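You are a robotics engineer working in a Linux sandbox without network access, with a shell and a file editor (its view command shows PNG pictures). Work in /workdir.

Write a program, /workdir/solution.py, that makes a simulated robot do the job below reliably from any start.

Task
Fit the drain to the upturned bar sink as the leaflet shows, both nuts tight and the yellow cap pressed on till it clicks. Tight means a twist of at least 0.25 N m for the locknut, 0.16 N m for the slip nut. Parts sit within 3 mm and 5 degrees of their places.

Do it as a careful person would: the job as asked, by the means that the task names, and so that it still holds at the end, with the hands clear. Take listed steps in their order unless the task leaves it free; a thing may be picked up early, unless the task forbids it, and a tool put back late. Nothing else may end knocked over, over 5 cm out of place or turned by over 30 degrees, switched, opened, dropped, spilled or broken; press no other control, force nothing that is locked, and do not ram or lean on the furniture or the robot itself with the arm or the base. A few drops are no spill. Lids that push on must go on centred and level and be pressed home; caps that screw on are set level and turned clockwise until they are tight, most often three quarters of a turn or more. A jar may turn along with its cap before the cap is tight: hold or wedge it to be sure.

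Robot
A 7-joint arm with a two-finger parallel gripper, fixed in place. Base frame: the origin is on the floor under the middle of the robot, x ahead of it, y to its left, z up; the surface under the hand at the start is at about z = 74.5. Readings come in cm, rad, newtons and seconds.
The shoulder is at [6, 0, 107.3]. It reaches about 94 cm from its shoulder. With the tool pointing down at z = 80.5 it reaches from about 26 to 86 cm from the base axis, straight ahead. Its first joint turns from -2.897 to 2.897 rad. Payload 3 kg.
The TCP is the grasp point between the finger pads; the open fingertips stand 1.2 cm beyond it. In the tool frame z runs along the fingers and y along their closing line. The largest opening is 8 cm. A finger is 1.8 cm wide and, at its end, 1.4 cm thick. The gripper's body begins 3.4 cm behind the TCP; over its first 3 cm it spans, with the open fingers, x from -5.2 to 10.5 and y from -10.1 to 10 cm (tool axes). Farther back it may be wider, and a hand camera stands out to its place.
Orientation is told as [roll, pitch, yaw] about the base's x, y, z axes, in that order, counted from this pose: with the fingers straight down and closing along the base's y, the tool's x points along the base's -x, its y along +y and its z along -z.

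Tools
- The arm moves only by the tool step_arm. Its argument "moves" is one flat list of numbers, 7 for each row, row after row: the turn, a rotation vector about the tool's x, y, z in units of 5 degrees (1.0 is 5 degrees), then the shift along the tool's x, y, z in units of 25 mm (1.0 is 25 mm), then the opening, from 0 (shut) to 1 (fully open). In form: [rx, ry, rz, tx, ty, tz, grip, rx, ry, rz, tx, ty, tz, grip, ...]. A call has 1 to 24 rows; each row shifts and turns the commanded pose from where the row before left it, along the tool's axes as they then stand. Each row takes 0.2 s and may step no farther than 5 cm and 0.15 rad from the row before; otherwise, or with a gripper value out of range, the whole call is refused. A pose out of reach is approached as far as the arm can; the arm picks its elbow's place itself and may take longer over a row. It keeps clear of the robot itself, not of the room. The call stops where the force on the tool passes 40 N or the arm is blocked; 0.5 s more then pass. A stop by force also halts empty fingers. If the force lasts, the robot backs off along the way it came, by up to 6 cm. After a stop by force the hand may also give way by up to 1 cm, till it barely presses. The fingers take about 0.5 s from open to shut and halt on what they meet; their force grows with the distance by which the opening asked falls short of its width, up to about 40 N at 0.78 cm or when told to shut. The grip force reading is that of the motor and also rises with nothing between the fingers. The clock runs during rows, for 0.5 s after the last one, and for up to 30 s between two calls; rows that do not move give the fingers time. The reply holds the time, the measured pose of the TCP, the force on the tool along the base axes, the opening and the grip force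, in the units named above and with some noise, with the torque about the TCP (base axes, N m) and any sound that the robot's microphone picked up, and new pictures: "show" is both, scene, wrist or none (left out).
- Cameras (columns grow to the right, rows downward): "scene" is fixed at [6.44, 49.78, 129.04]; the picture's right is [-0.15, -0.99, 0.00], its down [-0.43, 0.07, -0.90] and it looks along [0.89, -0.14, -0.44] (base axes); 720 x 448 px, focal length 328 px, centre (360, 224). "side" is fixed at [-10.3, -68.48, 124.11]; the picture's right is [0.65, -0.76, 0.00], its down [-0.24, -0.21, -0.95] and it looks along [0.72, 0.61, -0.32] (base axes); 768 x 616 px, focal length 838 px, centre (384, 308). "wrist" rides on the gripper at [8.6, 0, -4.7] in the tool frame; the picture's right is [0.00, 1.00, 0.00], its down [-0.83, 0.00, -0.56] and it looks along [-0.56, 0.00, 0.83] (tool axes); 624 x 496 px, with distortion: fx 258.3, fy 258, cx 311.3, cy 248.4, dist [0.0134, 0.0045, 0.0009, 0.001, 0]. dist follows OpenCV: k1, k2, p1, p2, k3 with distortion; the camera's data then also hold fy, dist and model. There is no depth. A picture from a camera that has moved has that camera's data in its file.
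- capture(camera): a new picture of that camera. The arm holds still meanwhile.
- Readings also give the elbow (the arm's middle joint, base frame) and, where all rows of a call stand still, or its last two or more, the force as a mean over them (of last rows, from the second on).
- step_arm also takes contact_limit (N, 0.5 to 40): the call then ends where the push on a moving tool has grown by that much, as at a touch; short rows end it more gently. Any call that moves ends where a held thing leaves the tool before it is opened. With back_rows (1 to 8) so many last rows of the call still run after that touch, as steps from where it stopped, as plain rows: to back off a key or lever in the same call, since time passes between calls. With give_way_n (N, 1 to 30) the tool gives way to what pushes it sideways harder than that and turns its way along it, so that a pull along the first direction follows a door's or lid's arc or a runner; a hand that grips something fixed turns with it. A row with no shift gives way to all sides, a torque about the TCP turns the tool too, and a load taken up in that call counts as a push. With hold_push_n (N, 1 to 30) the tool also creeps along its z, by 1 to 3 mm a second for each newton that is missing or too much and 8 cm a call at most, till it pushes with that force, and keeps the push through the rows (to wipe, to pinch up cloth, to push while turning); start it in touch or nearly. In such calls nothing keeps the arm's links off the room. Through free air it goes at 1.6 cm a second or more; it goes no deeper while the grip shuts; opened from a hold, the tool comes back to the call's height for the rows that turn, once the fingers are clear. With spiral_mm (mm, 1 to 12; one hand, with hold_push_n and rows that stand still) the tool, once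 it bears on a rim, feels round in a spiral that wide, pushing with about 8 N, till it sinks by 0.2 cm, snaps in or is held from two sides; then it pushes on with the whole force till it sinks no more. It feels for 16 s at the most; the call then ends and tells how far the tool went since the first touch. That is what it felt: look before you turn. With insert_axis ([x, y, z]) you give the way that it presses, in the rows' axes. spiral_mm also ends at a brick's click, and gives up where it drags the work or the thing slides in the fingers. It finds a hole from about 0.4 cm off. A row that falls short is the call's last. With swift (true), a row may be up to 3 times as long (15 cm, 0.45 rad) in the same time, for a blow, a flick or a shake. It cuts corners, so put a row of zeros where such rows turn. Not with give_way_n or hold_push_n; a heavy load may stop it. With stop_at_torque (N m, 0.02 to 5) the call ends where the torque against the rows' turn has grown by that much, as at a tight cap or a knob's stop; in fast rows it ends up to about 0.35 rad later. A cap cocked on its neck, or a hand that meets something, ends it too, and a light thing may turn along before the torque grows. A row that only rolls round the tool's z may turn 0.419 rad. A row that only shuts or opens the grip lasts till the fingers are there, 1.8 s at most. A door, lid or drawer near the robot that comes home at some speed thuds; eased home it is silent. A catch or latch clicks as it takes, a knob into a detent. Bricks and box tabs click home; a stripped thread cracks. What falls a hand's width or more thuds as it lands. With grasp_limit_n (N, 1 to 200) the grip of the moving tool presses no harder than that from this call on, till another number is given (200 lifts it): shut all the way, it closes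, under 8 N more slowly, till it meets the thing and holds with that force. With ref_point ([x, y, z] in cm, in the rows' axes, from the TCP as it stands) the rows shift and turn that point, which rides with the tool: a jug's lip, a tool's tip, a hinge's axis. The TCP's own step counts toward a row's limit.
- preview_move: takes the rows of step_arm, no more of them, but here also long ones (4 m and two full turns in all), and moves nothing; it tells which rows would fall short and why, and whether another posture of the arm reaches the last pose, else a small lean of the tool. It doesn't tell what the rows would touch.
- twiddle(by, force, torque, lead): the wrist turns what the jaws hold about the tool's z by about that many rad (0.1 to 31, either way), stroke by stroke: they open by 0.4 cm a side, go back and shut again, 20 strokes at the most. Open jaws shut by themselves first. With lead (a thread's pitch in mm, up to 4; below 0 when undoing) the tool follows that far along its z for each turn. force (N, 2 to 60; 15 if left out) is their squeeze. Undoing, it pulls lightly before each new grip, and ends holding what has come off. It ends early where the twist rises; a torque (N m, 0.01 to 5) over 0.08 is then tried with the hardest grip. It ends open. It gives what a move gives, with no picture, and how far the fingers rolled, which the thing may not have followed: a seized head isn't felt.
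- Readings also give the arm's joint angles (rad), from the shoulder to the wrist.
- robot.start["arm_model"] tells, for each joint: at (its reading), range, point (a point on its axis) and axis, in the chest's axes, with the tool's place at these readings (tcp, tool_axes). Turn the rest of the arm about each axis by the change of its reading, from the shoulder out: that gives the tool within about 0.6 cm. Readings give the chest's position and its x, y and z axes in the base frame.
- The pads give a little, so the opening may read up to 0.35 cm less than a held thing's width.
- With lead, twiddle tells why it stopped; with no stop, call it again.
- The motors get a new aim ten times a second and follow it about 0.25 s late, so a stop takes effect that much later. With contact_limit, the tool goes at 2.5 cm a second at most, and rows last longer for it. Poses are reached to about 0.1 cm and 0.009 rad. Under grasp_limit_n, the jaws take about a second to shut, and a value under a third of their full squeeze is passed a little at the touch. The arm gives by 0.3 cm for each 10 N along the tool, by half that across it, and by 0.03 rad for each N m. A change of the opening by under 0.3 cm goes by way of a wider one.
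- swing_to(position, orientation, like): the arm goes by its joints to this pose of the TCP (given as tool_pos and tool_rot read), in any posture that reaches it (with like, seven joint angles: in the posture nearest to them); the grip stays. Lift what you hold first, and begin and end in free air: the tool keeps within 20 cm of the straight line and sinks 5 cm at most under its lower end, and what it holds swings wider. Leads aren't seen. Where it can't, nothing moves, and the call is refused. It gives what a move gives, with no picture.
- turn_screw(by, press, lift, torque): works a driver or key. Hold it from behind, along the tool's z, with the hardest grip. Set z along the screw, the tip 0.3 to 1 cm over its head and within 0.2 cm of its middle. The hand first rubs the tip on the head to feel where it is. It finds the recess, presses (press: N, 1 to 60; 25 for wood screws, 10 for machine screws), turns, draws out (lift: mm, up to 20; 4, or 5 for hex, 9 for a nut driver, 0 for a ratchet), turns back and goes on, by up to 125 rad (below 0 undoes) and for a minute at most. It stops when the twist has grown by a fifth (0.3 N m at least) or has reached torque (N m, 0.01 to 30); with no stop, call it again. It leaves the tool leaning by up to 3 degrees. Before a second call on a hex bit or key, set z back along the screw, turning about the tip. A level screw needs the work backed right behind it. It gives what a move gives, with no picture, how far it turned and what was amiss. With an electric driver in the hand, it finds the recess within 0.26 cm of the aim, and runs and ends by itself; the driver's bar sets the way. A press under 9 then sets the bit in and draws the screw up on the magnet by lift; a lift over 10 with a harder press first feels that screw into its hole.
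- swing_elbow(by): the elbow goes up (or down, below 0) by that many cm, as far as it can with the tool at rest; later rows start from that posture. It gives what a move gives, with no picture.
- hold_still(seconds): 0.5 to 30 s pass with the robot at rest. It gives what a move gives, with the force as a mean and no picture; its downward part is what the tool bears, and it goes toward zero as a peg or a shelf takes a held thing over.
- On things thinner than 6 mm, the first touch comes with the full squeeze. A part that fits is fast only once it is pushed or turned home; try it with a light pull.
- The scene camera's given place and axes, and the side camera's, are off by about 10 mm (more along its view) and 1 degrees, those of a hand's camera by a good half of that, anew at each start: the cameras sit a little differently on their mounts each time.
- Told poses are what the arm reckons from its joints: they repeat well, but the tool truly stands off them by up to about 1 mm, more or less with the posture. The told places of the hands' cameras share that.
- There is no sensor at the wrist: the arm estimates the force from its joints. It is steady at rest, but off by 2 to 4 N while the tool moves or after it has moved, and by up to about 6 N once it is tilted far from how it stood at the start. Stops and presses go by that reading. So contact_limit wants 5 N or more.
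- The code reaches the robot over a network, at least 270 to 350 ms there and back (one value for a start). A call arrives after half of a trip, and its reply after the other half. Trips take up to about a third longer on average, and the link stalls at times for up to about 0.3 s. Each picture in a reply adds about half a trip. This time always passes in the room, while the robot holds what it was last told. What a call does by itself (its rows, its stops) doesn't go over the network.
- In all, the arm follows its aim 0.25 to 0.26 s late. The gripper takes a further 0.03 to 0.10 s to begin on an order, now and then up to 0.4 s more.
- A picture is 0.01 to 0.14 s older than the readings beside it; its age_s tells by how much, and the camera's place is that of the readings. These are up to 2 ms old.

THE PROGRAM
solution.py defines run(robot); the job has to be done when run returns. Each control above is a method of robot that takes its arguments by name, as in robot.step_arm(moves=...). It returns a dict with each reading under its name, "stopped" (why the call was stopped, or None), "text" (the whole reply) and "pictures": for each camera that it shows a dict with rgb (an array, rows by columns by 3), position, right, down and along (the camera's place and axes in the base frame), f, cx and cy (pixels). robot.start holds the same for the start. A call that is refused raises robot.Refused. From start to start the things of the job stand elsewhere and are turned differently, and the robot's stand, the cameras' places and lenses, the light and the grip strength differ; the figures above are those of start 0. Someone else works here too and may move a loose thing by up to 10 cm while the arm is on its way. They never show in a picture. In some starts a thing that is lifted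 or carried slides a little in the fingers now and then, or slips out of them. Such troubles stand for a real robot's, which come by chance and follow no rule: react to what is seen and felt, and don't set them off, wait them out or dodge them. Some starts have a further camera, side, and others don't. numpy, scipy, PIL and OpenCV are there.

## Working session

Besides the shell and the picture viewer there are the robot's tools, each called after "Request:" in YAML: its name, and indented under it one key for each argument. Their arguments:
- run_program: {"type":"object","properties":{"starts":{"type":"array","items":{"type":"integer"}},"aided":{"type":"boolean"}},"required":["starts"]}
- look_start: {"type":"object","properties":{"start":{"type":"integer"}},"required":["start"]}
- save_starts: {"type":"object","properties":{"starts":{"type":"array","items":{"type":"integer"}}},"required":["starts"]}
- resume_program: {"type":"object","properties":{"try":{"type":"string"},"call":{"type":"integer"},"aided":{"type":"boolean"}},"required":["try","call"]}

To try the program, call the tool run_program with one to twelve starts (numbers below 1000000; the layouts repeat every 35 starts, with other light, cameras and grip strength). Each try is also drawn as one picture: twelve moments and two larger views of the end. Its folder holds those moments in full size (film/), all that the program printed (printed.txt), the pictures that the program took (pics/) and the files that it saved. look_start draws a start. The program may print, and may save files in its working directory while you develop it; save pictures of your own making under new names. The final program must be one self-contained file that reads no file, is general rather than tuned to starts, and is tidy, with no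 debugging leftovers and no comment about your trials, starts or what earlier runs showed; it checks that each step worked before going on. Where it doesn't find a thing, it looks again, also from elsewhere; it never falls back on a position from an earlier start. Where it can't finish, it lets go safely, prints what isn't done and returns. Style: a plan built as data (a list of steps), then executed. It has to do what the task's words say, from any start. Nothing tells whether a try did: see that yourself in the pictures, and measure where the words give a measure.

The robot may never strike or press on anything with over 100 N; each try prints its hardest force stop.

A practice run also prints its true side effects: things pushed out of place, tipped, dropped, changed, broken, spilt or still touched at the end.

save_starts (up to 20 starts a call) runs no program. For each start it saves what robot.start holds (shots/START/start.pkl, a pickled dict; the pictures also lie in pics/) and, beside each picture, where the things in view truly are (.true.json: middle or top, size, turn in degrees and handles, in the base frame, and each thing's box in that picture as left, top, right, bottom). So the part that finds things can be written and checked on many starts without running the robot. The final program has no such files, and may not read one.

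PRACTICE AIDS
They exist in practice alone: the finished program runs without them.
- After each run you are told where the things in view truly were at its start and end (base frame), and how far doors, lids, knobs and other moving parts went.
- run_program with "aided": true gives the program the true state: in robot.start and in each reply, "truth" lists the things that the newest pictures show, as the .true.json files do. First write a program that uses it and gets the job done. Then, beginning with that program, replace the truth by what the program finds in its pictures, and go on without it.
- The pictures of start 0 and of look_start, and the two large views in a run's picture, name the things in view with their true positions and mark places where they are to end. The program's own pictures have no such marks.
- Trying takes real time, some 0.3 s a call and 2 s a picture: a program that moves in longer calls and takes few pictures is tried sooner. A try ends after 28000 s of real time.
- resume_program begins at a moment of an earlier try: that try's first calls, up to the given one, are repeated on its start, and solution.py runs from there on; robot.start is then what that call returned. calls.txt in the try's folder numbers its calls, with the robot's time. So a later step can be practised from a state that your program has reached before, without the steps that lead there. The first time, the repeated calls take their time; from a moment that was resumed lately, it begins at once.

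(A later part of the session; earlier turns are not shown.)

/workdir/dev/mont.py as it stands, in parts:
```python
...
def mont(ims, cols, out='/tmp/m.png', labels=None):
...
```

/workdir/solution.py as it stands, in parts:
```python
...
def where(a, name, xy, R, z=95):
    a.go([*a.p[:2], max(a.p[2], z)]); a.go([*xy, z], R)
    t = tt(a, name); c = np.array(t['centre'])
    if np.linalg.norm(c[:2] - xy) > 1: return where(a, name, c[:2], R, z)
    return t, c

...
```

Request:
run_program:
  starts: [0,35,70,105]
  aided: true

```text
start 0: the program ran to its end; ended at 61 s after 41 calls; force stops 0; side effects: drain gasket is still touched; picture: runs/024_start0/film.png
truly, at the start (base frame, cm): rubber gasket middle [59.5, 12.0, 76.6], turned -90.0 degrees; friction ring middle [69.0, 12.0, 76.6], turned -90.0 degrees; flanged washer middle [67.6, -35.8, 76.3], turned 136.0 degrees; tailpiece middle [75.2, -37.3, 79.9], turned 100.0 degrees; locknut middle [46.9, 5.1, 75.0], turned -107.0 degrees; slip nut middle [50.3, -21.1, 75.4], turned -10.0 degrees; test cap middle [59.3, -37.2, 76.5], turned 70.0 degrees
truly, at the end (base frame, cm): rubber gasket middle [59.3, 13.0, 76.8], turned -60.0 degrees; friction ring middle [69.0, 12.0, 76.6], turned -90.0 degrees; flanged washer middle [67.6, -35.8, 76.3], turned 136.0 degrees; tailpiece middle [75.2, -37.3, 79.9], turned 100.0 degrees; locknut middle [46.9, 5.1, 75.0], turned -107.0 degrees; slip nut middle [50.3, -21.1, 75.4], turned -10.0 degrees; test cap middle [59.3, -37.2, 76.5], turned 70.0 degrees; sink jig board middle [67.0, -7.0, 75.7], turned -90.0 degrees; bar sink middle [67.0, -7.0, 82.9], turned -90.0 degrees; drain leaflet middle [93.4, 26.0, 87.8], turned -92.0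 degrees; legs jig board middle [64.5, -7.0, 41.6], turned -90.0 degrees

start 35: the program ran to its end; ended at 60 s after 41 calls; force stops 0; side effects: drain gasket is still touched; picture: runs/024_start35/film.png
truly, at the start (base frame, cm): rubber gasket middle [59.5, 12.0, 76.6], turned -90.0 degrees; friction ring middle [69.0, 12.0, 76.6], turned -90.0 degrees; flanged washer middle [67.6, -35.8, 76.3], turned 136.0 degrees; tailpiece middle [75.2, -37.3, 79.9], turned 100.0 degrees; locknut middle [46.9, 5.1, 75.0], turned -107.0 degrees; slip nut middle [50.3, -21.1, 75.4], turned -10.0 degrees; test cap middle [59.3, -37.2, 76.5], turned 70.0 degrees; bar sink middle [67.0, -7.0, 82.9], turned -90.0 degrees
truly, at the end (base frame, cm): rubber gasket middle [59.9, 11.2, 76.8], turned -105.0 degrees; friction ring middle [69.0, 12.0, 76.6], turned -90.0 degrees; flanged washer middle [67.6, -35.8, 76.3], turned 136.0 degrees; tailpiece middle [75.2, -37.3, 79.9], turned 100.0 degrees; locknut middle [46.9, 5.1, 75.0], turned -107.0 degrees; slip nut middle [50.3, -21.1, 75.4], turned -10.0 degrees; test cap middle [59.3, -37.2, 76.5], turned 70.0 degrees; sink jig board middle [67.0, -7.0, 75.7], turned -90.0 degrees; bar sink middle [67.0, -7.0, 82.9], turned -90.0 degrees; drain leaflet middle [93.4, 26.0, 87.8], turned -92.0 degrees

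start 70: the program ran to its end; ended at 297 s after 221 calls; force stops 1, the hardest at 40 N; side effects: none; picture: runs/024_start70/film.png
truly, at the start (base frame, cm): rubber gasket middle [59.5, 12.0, 76.6], turned -90.0 degrees; friction ring middle [69.0, 12.0, 76.6], turned -90.0 degrees; flanged washer middle [67.6, -35.8, 76.3], turned 137.0 degrees; tailpiece middle [75.2, -37.3, 79.9], turned 100.0 degrees; locknut middle [46.9, 5.1, 75.0], turned -107.0 degrees; slip nut middle [50.3, -21.1, 75.4], turned -10.0 degrees; test cap middle [59.3, -37.2, 76.5], turned 70.0 degrees
truly, at the end (base frame, cm): rubber gasket middle [59.4, 11.9, 76.7], turned -112.0 degrees; friction ring middle [69.0, 12.0, 76.6], turned -90.0 degrees; tailpiece middle [75.2, -37.3, 79.9], turned 100.0 degrees; locknut middle [46.9, 5.1, 75.0], turned -107.0 degrees; slip nut middle [50.3, -21.1, 75.4], turned -10.0 degrees; test cap middle [59.3, -37.2, 76.5], turned 70.0 degrees; bar sink middle [67.0, -7.0, 82.9], turned -90.0 degrees; sink jig board middle [67.0, -7.0, 75.7], turned -90.0 degrees; drain leaflet middle [93.4, 26.1, 87.8], turned -92.0 degrees

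start 105: the program ran to its end; ended at 23 s after 14 calls; force stops 0; side effects: drain jig is still touched; picture: runs/024_start105/film.png
truly, at the start (base frame, cm): rubber gasket middle [59.5, 12.0, 76.6], turned -90.0 degrees; friction ring middle [69.0, 12.0, 76.6], turned -90.0 degrees; flanged washer middle [67.6, -35.8, 76.3], turned 136.0 degrees; tailpiece middle [75.2, -37.3, 79.9], turned 100.0 degrees; locknut middle [46.9, 5.1, 75.0], turned -107.0 degrees; slip nut middle [50.3, -21.1, 75.4], turned -10.0 degrees; test cap middle [59.3, -37.2, 76.5], turned 70.0 degrees; bar sink middle [67.0, -7.0, 82.9], turned -90.0 degrees
truly, at the end (base frame, cm): rubber gasket middle [59.2, 12.1, 76.7], turned -86.0 degrees; friction ring middle [69.0, 12.0, 76.6], turned -90.0 degrees; flanged washer middle [67.6, -35.8, 76.3], turned 137.0 degrees; tailpiece middle [75.2, -37.3, 79.9], turned 100.0 degrees; locknut middle [46.9, 5.1, 75.0], turned -107.0 degrees; slip nut middle [50.3, -21.1, 75.4], turned -10.0 degrees; test cap middle [59.3, -37.2, 76.5], turned 70.0 degrees; sink jig board middle [67.0, -7.0, 75.7], turned -90.0 degrees; bar sink middle [67.0, -7.0, 82.9], turned -90.0 degrees; drain leaflet middle [93.4, 26.0, 87.8], turned -92.0 degrees
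```

```bash
cd /workdir; for d in runs/024_*; do echo == $d; grep RES $d/out.txt | cut -c1-200; done
```

```text
== runs/024_start0
RES hop 0.59 [59.5, 15.9, 76.4] 11 [75.7, 77.1]
RES ok V0 touch 77.05 w 0.55 gf 17.6 dz -0.62 tilt 0 dz -0.64 tilt 0 [0.55, 0.55, 0.56, 0.55, 0.56, 0.55]
RES back [59.5, 11.9, 76.6] 0
RES hop 0.3 [59.3, 13.0, 76.8] 0 [76.6, 77.0]
== runs/024_start105
RES hop 0.28 [59.2, 12.1, 76.7] 3 [76.4, 77.0]
== runs/024_start35
RES hop 0.55 [59.5, 15.8, 76.4] 11 [75.7, 77.1]
RES ok V1 touch 77.11 w 0.59 gf 13.8 dz -0.70 tilt 1 dz -0.64 tilt 0 [0.59, 0.59, 0.59, 0.59, 0.59, 0.59]
RES back [59.5, 12.0, 76.6] 0
RES hop 0.23 [59.9, 11.2, 76.8] 0 [76.6, 77.0]
== runs/024_start70
RES hop 0.59 [59.5, 15.9, 76.4] 11 [75.7, 77.1]
RES ok V0 touch 77.09 w 0.59 gf 19.4 dz -0.55 tilt 1 dz -0.66 tilt 0 [0.59, 0.59, 0.59, 0.59, 0.59, 0.59]
RES back [59.5, 11.9, 76.7] 0
RES hop 0.59 [59.6, 15.8, 76.4] 11 [75.7, 77.1]
RES ok V1 touch 77.07 w 0.59 gf 8.7 dz -0.63 tilt 1 dz -0.60 tilt 1 [0.59, 0.59, 0.59, 0.59, 0.59, 0.59]
RES back [59.4, 12.1, 76.6] 0
RES hop 0.59 [59.5, 16.0, 76.4] 11 [75.7, 77.1]
RES ok V0 touch 77.12 w 0.59 gf 19.1 dz -0.62 tilt 2 dz -0.74 tilt 1 [0.59, 0.59, 0.59, 0.59, 0.59, 0.59]
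RES back [59.4, 12.0, 76.6] 0
RES hop 0.59 [59.4, 15.9, 76.4] 11 [75.6, 77.2]
RES ok V1 touch 77.08 w 0.59 gf 8.2 dz -1.01 tilt 6 dz -1.06 tilt 6 [0.62, 0.59, 0.59, 0.59, 0.59, 0.59]
RES back [59.3, 12.1, 76.7] 1
RES hop 0.59 [59.4, 15.8, 76.4] 11 [75.6, 77.2]
RES ok V0 touch 77.09 w 0.59 gf 19.4 dz -0.67 tilt 1 dz -0.67 tilt 1 [0.59, 0.59, 0.59, 0.59, 0.59, 0.59]
RES back [59.5, 12.1, 76.6] 0
RES hop 0.59 [59.5, 16.0, 76.4] 11 [75.6, 77.2]
RES ok V1 touch 77.09 w 0.59 gf 8.3 dz -0.72 tilt 0 dz -0.73 tilt 0 [0.59, 0.59, 0.59, 0.59, 0.59, 0.59]
RES back [59.5, 12.0, 76.6] 0
RES hop 0.59 [59.6, 15.7, 76.4] 11 [75.5, 77.3]
RES ok V0 touch 77.08 w 0.59 gf 19.3 dz -0.72 tilt 0 dz -0.69 tilt 0 [0.59, 0.55, 0.55, 0.55, 0.55, 0.55]
RES back [59.5, 12.0, 76.6] 0
RES hop 0.59 [59.6, 15.9, 76.4] 11 [75.5, 77.3]
RES ok V1 touch 77.1 w 0.59 gf 8.8 dz -0.66 tilt 0 dz -0.72 tilt 1 [0.59, 0.59, 0.59, 0.59, 0.59, 0.59]
RES back [59.4, 11.9, 76.7] 0
```

```bash
cd /workdir
python3 - <<'E'
import pickle,numpy as np
s=pickle.load(open('shots/0/start.pkl','rb'))
print(s['arm_model']); print({k:(v if k!='rgb' else v.shape) for k,v in s['pictures']['wrist'].items()}); print(s.keys())
for i in range(0,35,6):
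    s=pickle.load(open(f'shots/{i}/start.pkl','rb')); w=s['pictures']['wrist']; print(i,w['f'],w['fy'],w['cx'],w['cy'],w['dist'],w['rgb'].shape,s['chest position'])
E
python3 - <<'E'
import sys; sys.path.insert(0,'/workdir/dev')
import cv2; from mont import mont
ids=[1,3,5,7,9,12,16,20,22,25,28,31]
mont([cv2.resize(cv2.imread(f'/workdir/shots/{i}/pics/000_wrist.png'),None,fx=.62,fy=.62,interpolation=cv2.INTER_AREA) for i in ids],4,labels=ids)
E
```

```text
{'at': [0.63251, -0.19111, 0.01047, 2.02528, 0.00227, 1.30917, 0.6428], 'range': [[-2.86234, 2.86234], [-1.72788, 1.72788], [-2.86234, 2.86234], [0.10472, 3.03687], [-2.86234, 2.86234], [-0.57596, 3.12414], [-3.64774, 2.07694]], 'point': [[6.0, 0.0, 0.0], [6.0, 0.0, 0.0], [1.16, -3.55, 31.03], [7.64, 1.31, 32.59], [39.04, 24.82, 30.55], [39.04, 24.82, 30.55], [46.07, 30.08, 19.84]], 'axis': [[0.0, 0.0, 1.0], [-0.5912, 0.8066, 0.0], [-0.1531, -0.1122, 0.9818], [-0.5995, 0.8004, -0.002], [0.7731, 0.5784, -0.2605], [-0.599, 0.8007, 0.0001], [-0.0016, -0.0011, -1.0]], 'slides': [False, False, False, False, False, False, False], 'tcp': [46.05, 30.07, 9.84], 'tool_axes': [[-1.0, 0.0005, 0.0016], [0.0005, 1.0, -0.0011], [-0.0016, -0.0011, -1.0]]}
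{'position': array([ 37.46,  30.05, 121.86]), 'right': array([ 0.0019,  1.    , -0.0021]), 'down': array([ 8.283e-01, -4.000e-04,  5.603e-01]), 'along': array([ 0.5603, -0.0028, -0.8283]), 'f': 258.3, 'cx': 311.3, 'cy': 248.4, 'fy': 258.0, 'dist': array([0.0134, 0.0045, 0.0009, 0.001 , 0.    ]), 'model': 'radial', 'age_s': 0.112, 'rgb': (496, 624, 3)}
dict_keys(['stopped', 'text', 'time', 'tool_pos', 'tool_rot', 'ft_force', 'wrist_torque', 'width', 'grasp_force', 'joint angles', 'elbow', 'chest position', 'chest axes', 'pictures', 'arm_model'])
0 258.3 258.0 311.3 248.4 [0.0134 0.0045 0.0009 0.001  0.    ] (496, 624, 3) [-0.0, -0.01, 107.31]
6 258.3 258.0 311.3 248.4 [0.0134 0.0045 0.0009 0.001  0.    ] (496, 624, 3) [-0.01, -0.01, 107.31]
12 258.3 258.0 311.3 248.4 [0.0134 0.0045 0.0009 0.001  0.    ] (496, 624, 3) [0.01, -0.0, 107.29]
18 258.3 258.0 311.3 248.4 [0.0134 0.0045 0.0009 0.001  0.    ] (496, 624, 3) [-0.01, 0.01, 107.29]
24 258.3 258.0 311.3 248.4 [0.0134 0.0045 0.0009 0.001  0.    ] (496, 624, 3) [-0.0, 0.01, 107.32]
30 258.3 258.0 311.3 248.4 [0.0134 0.0045 0.0009 0.001  0.    ] (496, 624, 3) [-0.01, 0.01, 107.3]
```

View /tmp/m.png

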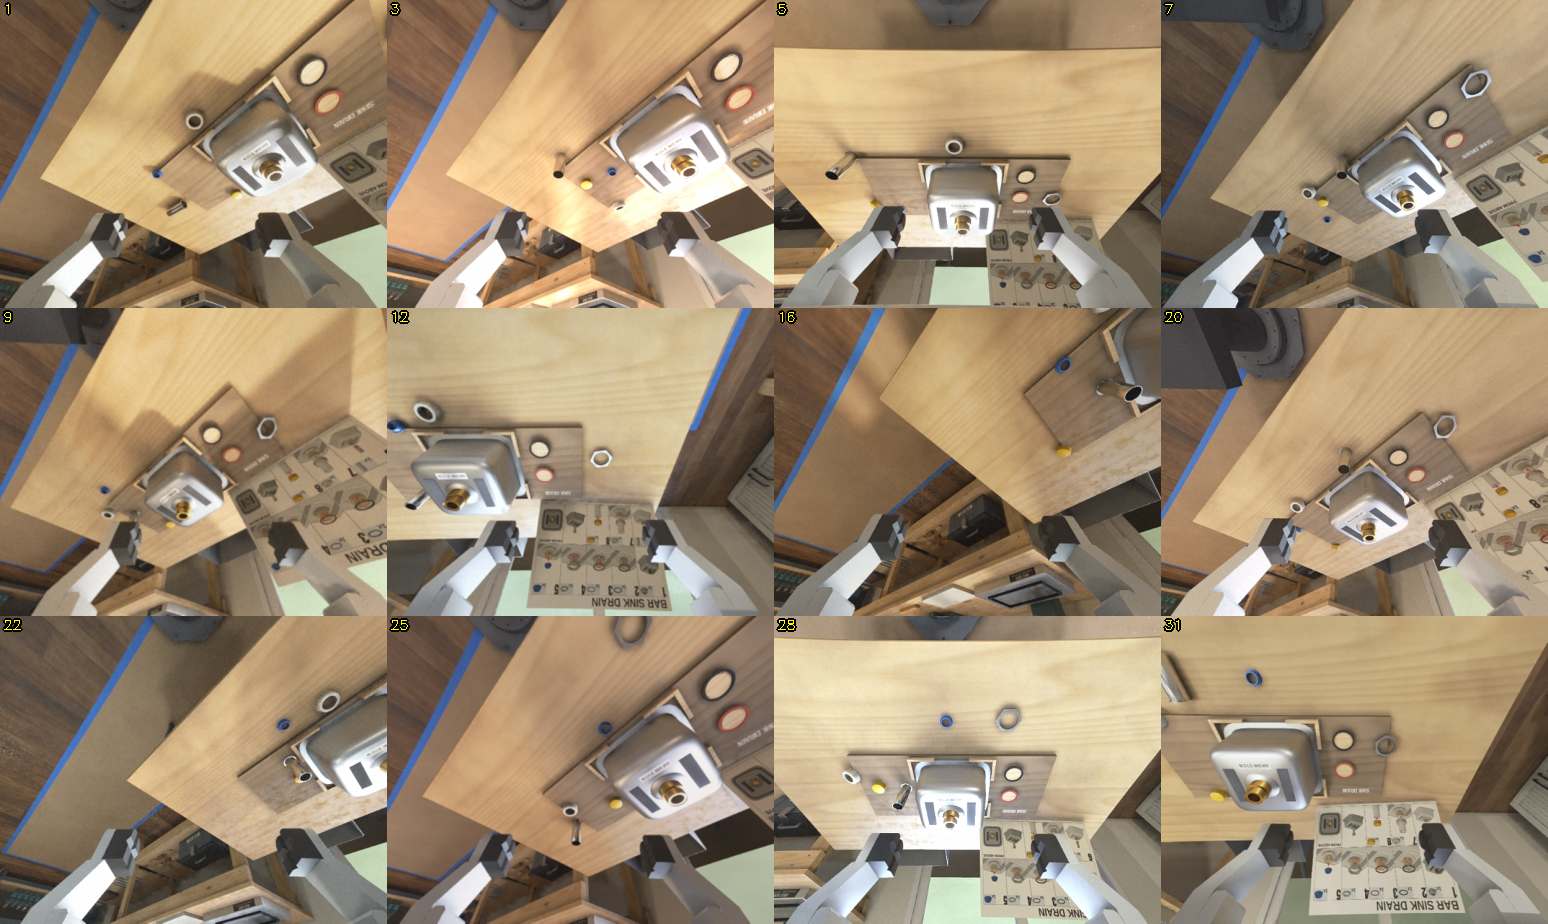

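```bash
mkdir -p /workdir/src; cd /workdir/src; cat > a_head.py <<'E'
"""Fit the drain to the upturned bar sink, in the order of the leaflet.

Everything is found with the wrist camera, by fitting the outlines of the known
shapes to its pictures.  Lengths are in cm, angles in rad, forces in N.
"""
import math
from dataclasses import dataclass, field, replace

import cv2
import numpy as np
from scipy.spatial.transform import Rotation

X, Y, Z = np.eye(3)
DOWN = np.diag([-1.0, 1.0, -1.0])        # the tool's axes with the fingers straight down
deg = math.radians

TABLE = 74.5
BOARD = TABLE + 1.2
PEG = BOARD + 0.8                        # the shoulder of a peg, on which a ring lies
SINK = BOARD + 10.4                      # the sink's bottom, which faces up
BOSS = SINK + 0.4                        # the flat round the drain
DRAIN = BOSS + 3.58                      # the drain's mouth
TIP = 1.18                               # from the TCP to the fingertips


class Setback(Exception):
    """Something went otherwise than planned; the step may be tried again."""


class Failure(Exception):
    """The job cannot be finished."""


# ---------------------------------------------------------------- geometry

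def norm(v):
    return float(np.linalg.norm(v))


def unit(v):
    return np.asarray(v, float) / max(norm(v), 1e-9)


def turn(vector):
    return cv2.Rodrigues(np.asarray(vector, float))[0]


def rotvec(matrix):
    return Rotation.from_matrix(matrix).as_rotvec()


def angle(a, b):
    return math.acos(np.clip(unit(a) @ unit(b), -1, 1))


def align(a, b):
    """The shortest rotation that takes direction a to direction b."""
    axis = np.cross(a, b)
    return turn(unit(axis if norm(axis) > 1e-6 else np.cross(a, [0.6, 0.8, 0])) * angle(a, b))


def grid(*axes):
    return np.stack(np.meshgrid(*axes, indexing="ij"), -1).reshape(-1, len(axes))


@dataclass(frozen=True)
class Pose:
    p: np.ndarray
    R: np.ndarray = field(default_factory=lambda: np.eye(3))

    def __matmul__(self, other):
        return Pose(self.p + self.R @ other.p, self.R @ other.R)

    def __call__(self, points):
        return np.asarray(points, float) @ self.R.T + self.p

    @property
    def inverse(self):
        return Pose(-self.R.T @ self.p, self.R.T)

    @property
    def axis(self):
        return self.R[:, 2]

    def shifted(self, by):
        return Pose(self.p + by, self.R)

    def at_height(self, z):
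        return Pose(np.array([self.p[0], self.p[1], z]), self.R)

    def back(self, distance):
        return self.shifted(-distance * self.axis)

    def turned(self, vector, about):
        rotation = turn(vector)
        return Pose(about + rotation @ (self.p - about), rotation @ self.R)

    def towards(self, other, step=4.5, swing=0.14):
        """Evenly spaced poses from this one (left out) to the other."""
        w = rotvec(self.R.T @ other.R)
        n = max(1, math.ceil(norm(other.p - self.p) / step), math.ceil(norm(w) / swing))
        return [Pose(self.p + (other.p - self.p) * k / n, self.R @ turn(w * k / n))
                for k in range(1, n + 1)]

E
cat > b_arm.py <<'E'

# ---------------------------------------------------------------- the arm

class Chain:
    """The arm's kinematics, to tell beforehand what it can reach and where its links go."""

    def __init__(self, start):
        model = start["arm_model"]
        chest = Pose(np.array(start["chest position"]), np.array(start["chest axes"]).T)
        self.at = np.array(model["at"])
        self.low, self.high = np.array(model["range"]).T
        self.points = chest(model["point"])
        self.axes = np.array([unit(chest.R @ axis) for axis in model["axis"]])
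        self.tool = chest @ Pose(np.array(model["tcp"]), np.array(model["tool_axes"]).T)
        self.shoulder = self.points[0]

    def forward(self, q):
        """The tool's pose, and a point and the direction of each joint's axis."""
        R, t, points, axes = np.eye(3), np.zeros(3), [], []
        for point, axis, change in zip(self.points, self.axes, q - self.at):
            points.append(R @ point + t)
            axes.append(R @ axis)
            R = R @ turn(axis * change)
            t = points[-1] - R @ point
        return Pose(t, R) @ self.tool, np.array(points), np.array(axes)

    def bearing(self, point):
        return math.atan2(point[1] - self.shoulder[1], point[0] - self.shoulder[0])

    def solve(self, goal, margin=0.1):
        """Joint angles, elbow up, that reach the goal with a margin to the limits; or None."""
        if norm(goal.back(21).p - self.shoulder) > 81:
            return None
        bearing = self.bearing(goal.p)
        across = -(align(goal.axis, -Z) @ goal.R)[:, 0]
        middle = (self.low[6] + self.high[6]) / 2
        roll = (bearing - math.atan2(across[1], across[0]) - middle + math.pi) % math.tau - math.pi
        q = np.array([bearing, 0.4, 0, 1.4, 0, 1.3, middle + roll])
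        low, high = self.low + margin, self.high - margin
        low[3] = 0.5
        free = np.array([1, 1, 0.15, 1, 1, 1, 1])
        for _ in range(30):
            q = np.clip(q, low, high)
            pose, points, axes = self.forward(q)
            error = np.r_[goal.p - pose.p, 25 * rotvec(goal.R @ pose.R.T)]
            if norm(error) < 0.1:
                return q
            jacobian = np.vstack([np.cross(axes, pose.p - points).T, 25 * axes.T]) * free
            step = free * (jacobian.T @ np.linalg.solve(jacobian @ jacobian.T + np.eye(6), error))
            q = q + step * min(1, 0.5 / np.abs(step).max())
        return None

    def links(self, q):
        """Points inside the forearm and the wrist, which are about 5.5 cm in radius."""
        pose, points, _ = self.forward(q)
        forearm = np.linspace(points[3], points[5], 8)
        return np.vstack([forearm, [pose.back(d).p for d in (13, 17, 21, 25)]])


def box_points(low, high, spacing=1.4):
    """Points on the faces of a box."""
    points = grid(*(np.linspace(a, b, math.ceil((b - a) / spacing) + 1) for a, b in zip(low, high)))
    return points[(np.isclose(points, low) | np.isclose(points, high)).any(1)]


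HAND = np.vstack([box_points((-2.2, -10.1, -5.0), (2.2, 10.1, -3.45)),
                  box_points((-3.2, -10.1, -10.0), (3.2, 10.1, -5.0), 2.0),
                  box_points((-5.2, -2.0, -9.0), (-3.2, 2.0, -4.6)),
                  box_points((7.3, -1.6, -9.0), (10.6, 1.6, -4.6)),
                  box_points((3.2, -1.2, -11.0), (7.3, 1.2, -7.0))])


def finger_points(width):
    """Points on the two fingers, in the tool's frame: an array of 2 x n x 3."""
    one = np.array([(x, width / 2 + share * thickness, z)
                    for z, thickness in ((TIP, 1.4), (0.3, 1.4), (-0.6, 1.5), (-2.0, 2.1), (-3.4, 2.7))
                    for x in (-0.9, 0, 0.9) for share in (0, 0.5, 1)])
    return np.array([one, one * [1, -1, 1]])


class Arm:
    """Moves the tool through absolute poses, and keeps the newest readings."""

    def __init__(self, robot):
        self.robot = robot
        self.chain = Chain(robot.start)
        self.opening = 8.0
        self.holding = False
        self.read(robot.start)

    def read(self, reply):
        self.reply = reply
        self.pose = Pose(np.array(reply["tool_pos"], float),
                         Rotation.from_euler("xyz", reply["tool_rot"]).as_matrix() @ DOWN)
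        self.joints = np.array(reply["joint angles"])
        self.width = reply["width"]
        return reply

    def follow(self, path, rest=0, **options):
        """Step through the poses.  True if a touch, asked for by contact_limit, ended it."""
        path = list(path) + [path[-1]] * rest
        for first in range(0, len(path), 24):
            moves, before = [], self.pose
            for pose in path[first:first + 24]:
                moves += [*rotvec(before.R.T @ pose.R) / deg(5),
                          *before.R.T @ (pose.p - before.p) / 2.5, self.opening / 8]
                before = pose
            why = self.read(self.robot.step_arm(moves=[float(m) for m in moves], **options))["stopped"]
            if why and "as much as was asked" in why:
                return True
            if why and "left the tool" in why:
                self.holding = False
                raise Setback("the part slipped out of the fingers")
            if why:
                raise Setback("the arm was stopped: " + why)
            if norm(self.pose.p - before.p) > 1.5 and first + 24 < len(path):
                return self.follow(self.pose.towards(path[first + 24]) + path[first + 25:], **options)
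        return False

    def go(self, goal, step=4.5, rest=0):
        self.follow(self.pose.towards(goal, step), rest)

    def settle(self, goal, within=0.04):
        """Go to a pose in free air and trim off what is left of the error."""
        for _ in range(5):
            self.go(goal, step=2.0)
            if norm(self.pose.p - goal.p) < within:
                break

    def feel(self, goal, limit=7.0):
        """Creep to the goal; True if the tool met something on the way."""
        return self.follow(self.pose.towards(goal, step=0.25), contact_limit=limit)

    def nudge(self, by=(0, 0, 0), rest=0, **options):
        """Shift the commanded pose, which in contact is not the measured one."""
        return self.follow([self.pose.shifted(np.asarray(by, float))], rest, **options)

    def grip(self, opening, force=200, rest=2):
        self.opening = opening
        self.nudge(rest=rest, grasp_limit_n=force)

E
cat > c_room.py <<'E'

# ---------------------------------------------------------------- what the hand must keep clear of

@dataclass(frozen=True)
class Block:
    """A box, rounded about its own z axis."""
    pose: Pose
    half: tuple
    rounding: float = 0.0

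    def distance(self, points):
        d = np.abs((points - self.pose.p) @ self.pose.R) - self.half
        dx, dy = d[:, 0] + self.rounding, d[:, 1] + self.rounding
        side = (np.hypot(np.maximum(dx, 0), np.maximum(dy, 0))
                + np.minimum(np.maximum(dx, dy), 0) - self.rounding)
        return (np.hypot(np.maximum(side, 0), np.maximum(d[:, 2], 0))
                + np.minimum(np.maximum(side, d[:, 2]), 0))


PEGS = ((-7.5, 19.0), (2.0, 19.0))       # in the jig's frame, whose origin is under the drain


class Room:
    """The table, the jig with the sink, the leaflet and the parts seen so far."""

    def __init__(self, jig):
        self.jig = jig
        self.stack = DRAIN               # the top of what has been fitted
        self.parts = {}                  # part -> its pose, for those that lie about

    def stand(self, u, v, half_u, half_v, top, rounding=0.0):
        middle = Pose(np.array([u, v, (TABLE + top) / 2]))
        return Block(self.jig @ middle, (half_u, half_v, (top - TABLE) / 2), rounding)

    def supports(self):
        return [self.stand(0, 0, 13.5, 31, BOARD), self.stand(0, 0, 13.0, 13.0, BOARD + 1.2),
                self.stand(0, 0, 10.6, 10.6, SINK, 3.5), self.stand(0, 0, 3.6, 3.6, BOSS, 3.6),
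                *(self.stand(u, v, 2.6, 2.6, PEG, 2.6) for u, v in PEGS)]

    def obstacles(self, but=None):
        leaflet = Pose(np.array([26.0, 33.0, 87.5]), turn(deg(20) * Y))
        return [self.stand(0, 0, 2.4, 2.4, self.stack, 2.4), Block(self.jig @ leaflet, (7.0, 22.0, 14.5)),
                *(Block(pose @ Pose(Z * part.height / 2), (part.radius, part.radius, part.height / 2), part.radius)
                  for part, pose in self.parts.items() if part is not but)]

    def ground(self, points):
        """The height of what would carry a thing at each of these places."""
        points = np.c_[points[:, :2], np.full(len(points), TABLE + 0.5)]
        heights = np.full(len(points), TABLE)
        for block in self.supports():
            top = block.pose.p[2] + block.half[2]
            heights = np.where(block.distance(points) < 0, np.maximum(heights, top), heights)
        return heights

    def distance(self, points, blocks):
        return np.min([points[:, 2] - TABLE] + [block.distance(points) for block in blocks], 0)

    def clearance(self, tool, width, but=None):
        """How far the hand stays from everything, less 0.5 for all but the fingers."""
        blocks = self.supports() + self.obstacles(but)
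        fingers = self.distance(tool(finger_points(width).reshape(-1, 3)), blocks).min()
        return min(fingers, self.distance(tool(HAND), blocks).min() - 0.5)

    def in_sight(self, eye, points):
        """Which of the points the sink does not hide from the eye."""
        sink, seen = self.supports()[2], np.ones(len(points), bool)
        for share in np.linspace(0.04, 0.6, 12):
            seen &= sink.distance(points + share * (eye - points)) > 0
        return seen

E
cat > ../dev/harness.py <<'E'

import os, pickle, time
OUT = open('out.txt', 'w', buffering=1)
def say(*a): print(*a, file=OUT)
def truth(r, name):
    for t in r.get('truth', []):
        if t['name'] == name: return t
E
cat > ../dev/survey.py <<'E'
import json
LOG = []
def run(robot):
    arm = Arm(robot); ch = arm.chain; T = {}
    w = robot.start['pictures']['wrist']
    mount = arm.pose.inverse @ Pose(np.array(w['position']), np.array([w['right'], w['down'], w['along']]).T)
    def shot(tag):
        r = robot.capture(camera='wrist'); pic = dict(r['pictures']['wrist']); rgb = pic.pop('rgb')
        for t in r['truth']: T[t['name']] = t
        LOG.append(dict(tag=tag, pic=pic, truth=r['truth'], tool=(arm.pose.p, arm.pose.R), width=arm.width, q=arm.joints, png=cv2.imencode('.png', rgb[..., ::-1])[1]))
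    room = None
    def route(goal, q):
        def leg(a, b, qa, qb):
            n = max(1, math.ceil(norm(b.p - a.p) / 4.5), math.ceil(np.abs(qb - qa).sum() / 0.1))
            ea = rotvec(ch.forward(qa)[0].R.T @ a.R); eb = rotvec(ch.forward(qb)[0].R.T @ b.R)
            pts = [Pose(a.p + (b.p - a.p) * k / n, ch.forward(qa + (qb - qa) * k / n)[0].R @ turn(ea + (eb - ea) * k / n)) for k in range(1, n + 1)]
            out, last = [], a
            for p, nx in zip(pts, pts[1:] + [None]):
                if nx is None or norm(nx.p - last.p) > 4.5 or norm(rotvec(last.R.T @ nx.R)) > 0.14:
                    out += last.towards(p); last = p
            return out
        for h in (0, 95, 102, 108, 114):
            a = arm.pose.at_height(max(h, arm.pose.p[2])); b = goal.at_height(max(h, goal.p[2]))
            path = arm.pose.towards(a) + leg(a, b, arm.joints, q) + b.towards(goal)
            if room is None or min(room.clearance(p, 8) for p in path) > 1.0: break
        return path
    def travel(goal, q):
        for k in range(3):
            arm.follow(route(goal, q))
            if norm(arm.pose.p - goal.p) < 1.0: break
            say('short', arm.reply['text'].split('\n')[-1][:200], goal.p.round(1), arm.pose.p, q.round(2), arm.joints)
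        say('ERR', (arm.pose.p - goal.p).round(2), 'dq', (arm.joints - q).round(2))
    def view(tag, target, d, prev, want=None, off=(0, 0), tilts=(0, 17, 34, 50), yaws=range(-105, 200, 30), steep=40):
        c = []
        b = ch.bearing(target)
        for yaw in yaws:
            for tilt in tilts:
                R = turn(Z * (b + deg(yaw))) @ DOWN @ turn(Y * deg(tilt))
                ray = R @ mount.R @ unit([off[0], off[1], 1])
                eye = target - d * ray
                tool = Pose(eye - R @ mount.p, R)
                if angle(ray, -Z) > deg(steep): continue
                if room.clearance(tool, 8) < 2.0 or not room.in_sight(eye, target[None] + Z * 0.3)[0]: continue
                cost = 0.12 * norm(rotvec(arm.pose.R.T @ R))
                if want is not None: cost += 2 * angle(ray, want)
                if prev: cost -= min(min(angle(ray, p) for p in prev), deg(40)) * 2
                c.append((cost, tool, ray))
        for cost, tool, ray in sorted(c, key=lambda x: x[0]):
            q = ch.solve(tool, 0.15)
            if q is not None and room.distance(ch.links(q), room.supports() + room.obstacles()).min() > 7:
                travel(tool, q); shot(tag); prev.append(ray); return
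        say('no view', tag)
    try:
        for az in (25, -15, 65)[::1 if ch.bearing(arm.pose.p) < 0.4 else -1]:
            g = Pose(np.array([6 + 40 * math.cos(deg(az)), 40 * math.sin(deg(az)), 118]), turn(Z * deg(az)) @ DOWN)
            travel(g, ch.solve(g)); shot('wide')
        c = np.array(T['bar sink']['centre']); room = Room(Pose(np.array([c[0], c[1], 0]), turn(Z * deg(T['bar sink']['yaw'] + 90))))
        class P:
            def __init__(s, r, h): s.radius, s.height = r, h
        t = T.get('tailpiece')
        if t: room.parts[P(4.5 if t['tilt'] > 45 else 2, t['foot_top_z'][1] - t['foot_top_z'][0])] = Pose(np.array([*t['centre'][:2], t['foot_top_z'][0]]))
        D = np.array([c[0], c[1], 89.0])
        for yaw, tilt, d, off in ((-90, 0, 14, (0, 0.2)), (-90, 34, 22, (0.4, -0.3)), (0, 34, 14, (-0.4, 0)), (0, 0, 24, (0.3, 0)), (0, -15, 15, (0, 0)), (90, 0, 14, (0.3, -0.3)), (90, 34, 22, (-0.4, -0.3)), (180, 0, 20, (-0.3, 0.1)), (180, 45, 14, (0, 0))):
            view('calib', D, d, [], off=off, tilts=(tilt,), yaws=(yaw,), steep=70)
        for u, v in ((-15, 32), (2, 28), (-21, 12), (-21, -12), (-14, -32), (6, -29)):
            p = room.jig([u, v, BOARD]); view('survey', p, 32, [], want=-Z)
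        for name in ('test cap', 'slip nut', 'tailpiece', 'flanged washer', 'locknut', 'friction ring', 'rubber gasket'):
            if name not in T: say('unseen', name); continue
            prev = []
            for k in range(2 if name in ('friction ring', 'rubber gasket') else 3):
                view(name, np.array(T[name]['centre']), 19 if name == 'tailpiece' else 16, prev)
    except Setback as e: say('SETBACK', e)
    pickle.dump(LOG, open('log.pkl', 'wb'))
E
cd ..; cat src/a_head.py src/b_arm.py src/c_room.py dev/harness.py dev/survey.py > solution.py
cat > /tmp/t.py <<'E'
import pickle,time,os; os.chdir('/tmp')
exec(open('/workdir/solution.py').read())
s=pickle.load(open('/workdir/shots/0/start.pkl','rb')); ch=Chain(s)
print(len(HAND))
for tilt in (0,20,30,45,60,75):
  for z in (77,83):
    for r in np.arange(95,60,-0.2):
        R=turn(Z*math.pi)@DOWN@turn(Y*deg(tilt)); q=ch.solve(Pose(np.array([6+r,0,z]),R))
        if q is not None: print(tilt,z,round(r,1),R[:,2].round(2),q.round(2)); break
t=time.time(); [ch.solve(Pose(np.array([60,10,80.]),DOWN)) for i in range(20)]; print((time.time()-t)/20)
E
python3 /tmp/t.py
```

```text
544
0 77 80.0 [ 0.  0. -1.] [ 0.    1.38 -0.    0.6   0.    1.17 -3.14]
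0 83 80.6 [ 0.  0. -1.] [ 0.    1.31 -0.    0.57  0.    1.26 -3.14]
20 77 86.0 [ 0.34 -0.   -0.94] [ 0.    1.49 -0.    0.51 -0.    0.8  -3.14]
20 83 86.8 [ 0.34 -0.   -0.94] [ 0.    1.36 -0.    0.58 -0.    0.85 -3.14]
30 77 88.0 [ 0.5  -0.   -0.87] [ 0.    1.53 -0.    0.51 -0.    0.58 -3.14]
30 83 89.0 [ 0.5  -0.   -0.87] [ 0.    1.39 -0.    0.61 -0.    0.62 -3.14]
45 77 89.4 [ 0.71 -0.   -0.71] [ 0.    1.59 -0.    0.53 -0.    0.24 -3.14]
45 83 91.0 [ 0.71 -0.   -0.71] [ 0.    1.48 -0.    0.57 -0.    0.31 -3.14]
60 77 88.6 [ 0.87 -0.   -0.5 ] [ 0.    1.63 -0.    0.62  0.   -0.15 -3.14]
60 83 91.0 [ 0.87 -0.   -0.5 ] [ 0.    1.59 -0.    0.53  0.   -0.02 -3.14]
75 83 88.4 [ 0.97 -0.   -0.26] [ 0.    1.6  -0.    0.67  0.   -0.43 -3.14]
0.0008276700973510742
```

Request:
run_program:
  starts: [0,1,6]
  aided: true

```text
start 0: the program crashed; ended at 139 s after 66 calls; force stops 0; side effects: none; picture: runs/025_start0/film.png
truly, at the start (base frame, cm): rubber gasket middle [59.5, 12.0, 76.6], turned -90.0 degrees; friction ring middle [69.0, 12.0, 76.6], turned -90.0 degrees; flanged washer middle [67.6, -35.8, 76.3], turned 136.0 degrees; tailpiece middle [75.2, -37.3, 79.9], turned 100.0 degrees; locknut middle [46.9, 5.1, 75.0], turned -107.0 degrees; slip nut middle [50.3, -21.1, 75.4], turned -10.0 degrees; test cap middle [59.3, -37.2, 76.5], turned 70.0 degrees
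truly, at the end (base frame, cm): rubber gasket middle [59.5, 12.0, 76.6], turned -90.0 degrees; friction ring middle [69.0, 12.0, 76.6], turned -90.0 degrees; flanged washer middle [67.6, -35.8, 76.3], turned 136.0 degrees; tailpiece middle [75.2, -37.3, 79.9], turned 100.0 degrees; locknut middle [46.9, 5.1, 75.0], turned -107.0 degrees; slip nut middle [50.3, -21.1, 75.4], turned -10.0 degrees; test cap middle [59.3, -37.2, 76.5], turned 70.0 degrees; bar sink middle [67.0, -7.0, 82.9], turned -90.0 degrees; sink jig board middle [67.0, -7.0, 75.7], turned -90.0 degrees
Traceback (most recent call last):
  File "solution.py", line 393, in run
    view(name, np.array(T[name]['centre']), 19 if name == 'tailpiece' else 16, prev)
    ~~~~^^^^^^^^^^^^^^^^^^^^^^^^^^^^^^^^^^^^^^^^^^^^^^^^^^^^^^^^^^^^^^^^^^^^^^^^^^^^
  File "solution.py", line 373, in view
    travel(tool, q); shot(tag); prev.append(ray); return
    ~~~~~~^^^^^^^^^
  File "solution.py", line 351, in travel
    arm.follow(route(goal, q))
    ~~~~~~~~~~^^^^^^^^^^^^^^^^
  File "solution.py", line 212, in follow
    why = self.read(self.robot.step_arm(moves=[float(m) for m in moves], **options))["stopped"]
                    ~~~~~~~~~~~~~~~~~~~^^^^^^^^^^^^^^^^^^^^^^^^^^^^^^^^^^^^^^^^^^^^
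Refused: row 1 steps farther than a row can; nothing moved

start 1: the program crashed; ended at 13 s after 6 calls; force stops 0; side effects: none; picture: runs/025_start1/film.png
truly, at the start (base frame, cm): rubber gasket middle [33.6, 57.6, 76.6], turned -45.0 degrees; friction ring middle [40.3, 64.3, 76.6], turned -45.0 degrees; flanged washer middle [63.6, 19.6, 76.3], turned -101.0 degrees; tailpiece middle [81.2, 25.0, 76.2], turned -139.0 degrees; locknut middle [24.9, 72.4, 75.0], turned -176.0 degrees; slip nut middle [45.1, 32.0, 75.4], turned -36.0 degrees; test cap middle [72.9, 47.2, 76.5], turned -88.0 degrees; bar sink middle [52.3, 49.5, 82.9], turned -45.0 degrees; sink jig board middle [52.3, 49.5, 75.7], turned -45.0 degrees
truly, at the end (base frame, cm): rubber gasket middle [33.6, 57.6, 76.6], turned -45.0 degrees; friction ring middle [40.3, 64.3, 76.6], turned -45.0 degrees; flanged washer middle [63.6, 19.6, 76.3], turned -101.0 degrees; tailpiece middle [81.2, 25.0, 76.2], turned -139.0 degrees; locknut middle [24.9, 72.4, 75.0], turned -176.0 degrees; slip nut middle [45.1, 32.0, 75.4], turned -36.0 degrees; test cap middle [72.9, 47.2, 76.5], turned -88.0 degrees
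Traceback (most recent call last):
  File "solution.py", line 379, in run
    c = np.array(T['bar sink']['centre']); room = Room(Pose(np.array([c[0], c[1], 0]), turn(Z * deg(T['bar sink']['yaw'] + 90))))
                 ~^^^^^^^^^^^^
KeyError: 'bar sink'

start 6: the program crashed; ended at 11 s after 6 calls; force stops 0; side effects: none; picture: runs/025_start6/film.png
truly, at the start (base frame, cm): rubber gasket middle [37.1, 61.2, 76.6], turned -45.0 degrees; friction ring middle [43.8, 67.9, 76.6], turned -45.0 degrees; flanged washer middle [56.9, 32.2, 76.0], turned -114.0 degrees; tailpiece middle [62.3, 28.6, 79.9], turned 148.0 degrees; locknut middle [26.8, 44.1, 75.0], turned -113.0 degrees; slip nut middle [86.8, 37.0, 76.0], turned 38.0 degrees; test cap middle [78.6, 27.2, 75.3], turned 122.0 degrees
truly, at the end (base frame, cm): rubber gasket middle [37.1, 61.2, 76.6], turned -45.0 degrees; friction ring middle [43.8, 67.9, 76.6], turned -45.0 degrees; flanged washer middle [56.9, 32.2, 76.0], turned -114.0 degrees; tailpiece middle [62.3, 28.6, 79.9], turned 148.0 degrees; locknut middle [26.8, 44.1, 75.0], turned -113.0 degrees; slip nut middle [86.8, 37.0, 76.0], turned 38.0 degrees; test cap middle [78.6, 27.2, 75.3], turned 122.0 degrees
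Traceback (most recent call last):
  File "solution.py", line 379, in run
    c = np.array(T['bar sink']['centre']); room = Room(Pose(np.array([c[0], c[1], 0]), turn(Z * deg(T['bar sink']['yaw'] + 90))))
                 ~^^^^^^^^^^^^
KeyError: 'bar sink'
```

```bash
cd /workdir; cut -c1-150 runs/025_start0/out.txt | head -20; grep -hv ERR runs/025_start*/out.txt | cut -c1-400
cat > dev/ds.py <<'E'
import pickle,glob,cv2,numpy as np
def load(start, run=None):
    fs=sorted(glob.glob(f'/workdir/runs/{run or "02[5-9]"}_start{start}/log.pkl'))
    L=pickle.load(open(fs[-1],'rb'))
    for e in L:
        e['bgr']=cv2.imdecode(e['png'],1); e['pic']['rgb']=e['bgr'][...,::-1].copy()
    T={}
    for e in L:
        for t in e['truth']: T[t['name']]=t
    return L,T
E
python3 - <<'E'
import sys; sys.path.insert(0,'/workdir/dev')
import cv2; from mont import mont; from ds import load
L,T=load(6); print(T['drain leaflet'],T['sink jig board'],T['bar sink'],sep='\n')
mont([cv2.resize(e['bgr'],None,fx=.42,fy=.42,interpolation=cv2.INTER_AREA) for e in L],7,labels=[e['tag'] for e in L])
E
```

```text
ERR [-0.02 -0.    0.  ] dq [-0.19 -0.01  0.15  0.    0.08 -0.   -0.08]
ERR [-0.03 -0.05  0.17] dq [ 0.54 -0.06 -0.43 -0.01 -0.23  0.03  0.22]
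ERR [-0.04  0.07 -0.01] dq [ 0.2  -0.   -0.16 -0.   -0.08  0.01  0.08]
ERR [ 0.02  0.07 -0.07] dq [ 0.35  0.03 -0.38 -0.    0.19  0.01 -0.13]
ERR [ 0.01 -0.06 -0.02] dq [ 0.38  0.02 -0.4  -0.01  0.07  0.04 -0.04]
ERR [0.05 0.11 0.06] dq [ 0.05  0.01 -0.11 -0.02  0.08  0.01 -0.04]
ERR [-0.15  0.08 -0.  ] dq [ 0.21 -0.   -0.22  0.01  0.03 -0.   -0.02]
ERR [ 0.02 -0.03  0.01] dq [ 0.16  0.   -0.15 -0.    0.05  0.   -0.04]
ERR [ 0.04 -0.06  0.01] dq [-0.07  0.    0.08 -0.   -0.04 -0.    0.02]
ERR [ 0.04  0.07 -0.02] dq [-0.05  0.    0.05 -0.   -0.01  0.    0.02]
ERR [-0.05  0.01 -0.03] dq [-0.14  0.01  0.16 -0.01 -0.07  0.01  0.05]
no view calib
ERR [ 0.01 -0.   -0.08] dq [-0.47 -0.02  0.47  0.01  0.08 -0.05 -0.05]
ERR [ 0.01  0.01 -0.  ] dq [-0.35  0.02  0.37 -0.01 -0.11  0.06  0.06]
ERR [ 0.05 -0.04 -0.  ] dq [-0.33 -0.02  0.32  0.01  0.1  -0.06 -0.07]
ERR [ 0.05 -0.02 -0.05] dq [ 0.07  0.   -0.08 -0.01 -0.03  0.02  0.01]
ERR [-0.05  0.02  0.17] dq [ 0.22 -0.   -0.22  0.    0.02 -0.01 -0.01]
ERR [-0.01 -0.06 -0.03] dq [ 0.06  0.   -0.08  0.    0.05 -0.02 -0.02]
ERR [-0.01 -0.12  0.06] dq [ 0.26  0.02 -0.28  0.02  0.16 -0.11 -0.08]
ERR [0.05 0.12 0.01] dq [-0.2   0.01  0.21  0.   -0.18  0.    0.11]
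no view calibTraceback (most recent call last):
  File "<stdin>", line 3, in <module>
  File "/workdir/dev/ds.py", line 4, in load
    L=pickle.load(open(fs[-1],'rb'))
                       ~~^^^^
IndexError: list index out of range
```

View /tmp/m.png

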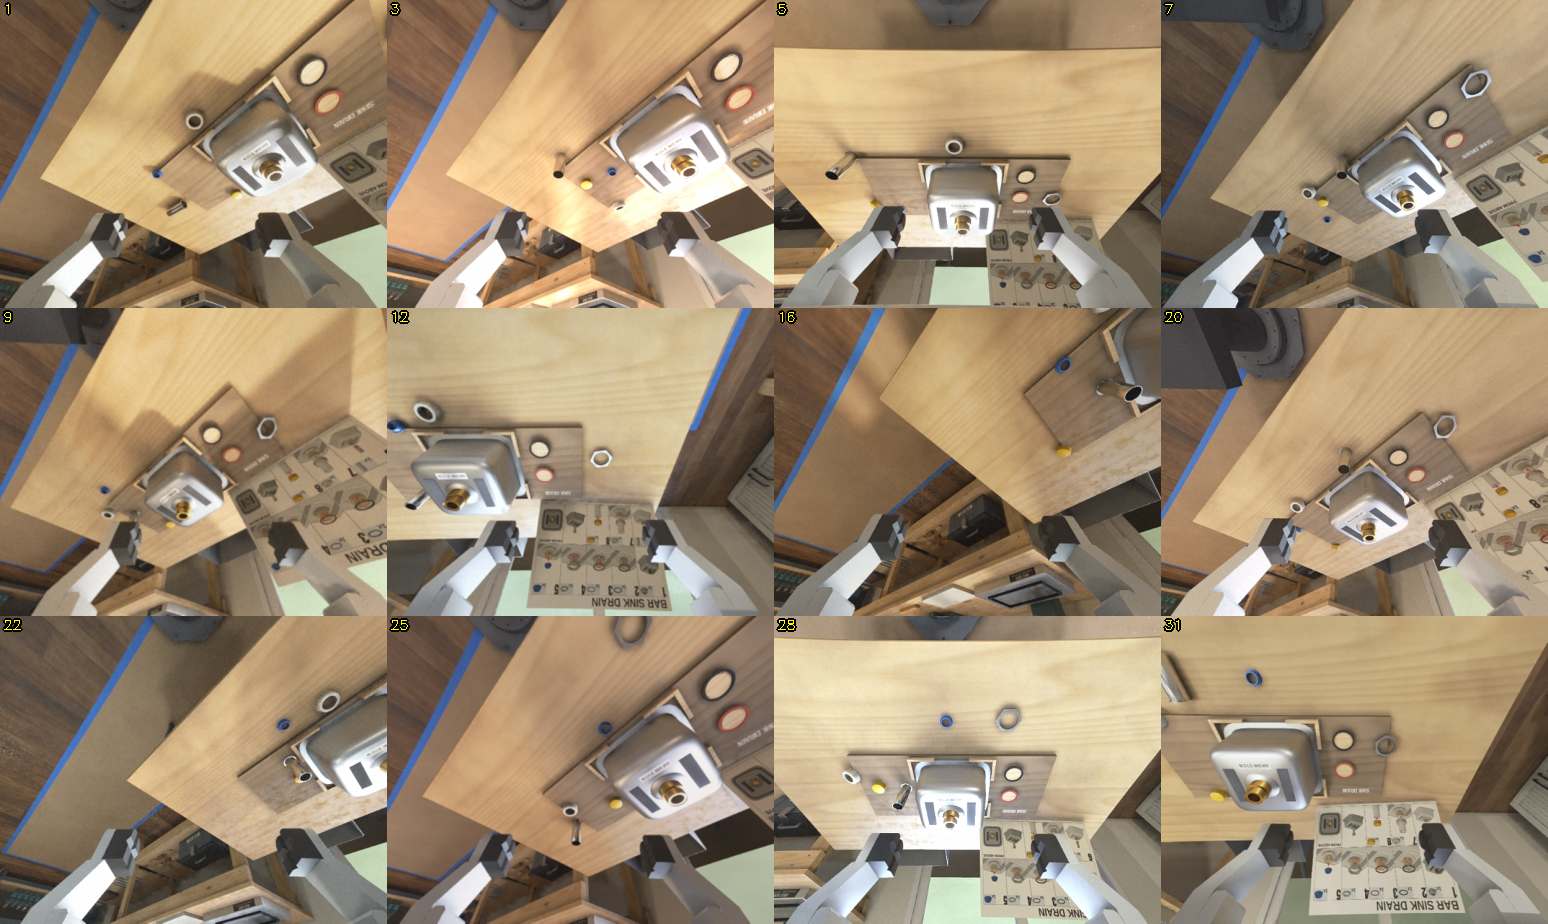

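```bash
cd /workdir; python3 - <<'E'
s=open('src/b_arm.py').read()
a=s.index('        path = list(path) + [path[-1]] * rest'); b=s.index('    def go(self')
s=s[:a]+'''        path = list(path) + [path[-1]] * rest
        while path:
            path = self.pose.towards(path[0], 4.9, 0.148) + path[1:]
            moves, before = [], self.pose
            for pose in path[:24]:
                moves += [*rotvec(before.R.T @ pose.R) / deg(5),
                          *before.R.T @ (pose.p - before.p) / 2.5, self.opening / 8]
                before = pose
            path = path[24:]
            why = self.read(self.robot.step_arm(moves=[float(m) for m in moves], **options))["stopped"]
            if why and "as much as was asked" in why:
                return True
            if why and "left the tool" in why:
                self.holding = False
                raise Setback("the part slipped out of the fingers")
            if why:
                raise Setback("the arm was stopped: " + why)
            if norm(self.pose.p - before.p) > 3.0:
                raise Setback("the arm fell short")
        return False

'''+s[b:]
open('src/b_arm.py','w').write(s)
s=open('dev/survey.py').read()
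s=s.replace("""c = np.array(T['bar sink']['centre']); room = Room(Pose(np.array([c[0], c[1], 0]), turn(Z * deg(T['bar sink']['yaw'] + 90))))""",
"""t = T['rubber gasket']; Rj = turn(Z * deg(t['yaw'] + 90)); c = np.array(t['centre']) - Rj @ [-7.5, 19, 0]; room = Room(Pose(np.array([c[0], c[1], 0]), Rj))""")
s=s.replace("""            arm.follow(route(goal, q))
""","""            try: arm.follow(route(goal, q))
            except Setback as e:
                if 'short' not in str(e): raise
""")
open('dev/survey.py','w').write(s)
E
cat src/a_head.py src/b_arm.py src/c_room.py dev/harness.py dev/survey.py > solution.py
```

```text
(no output)
```

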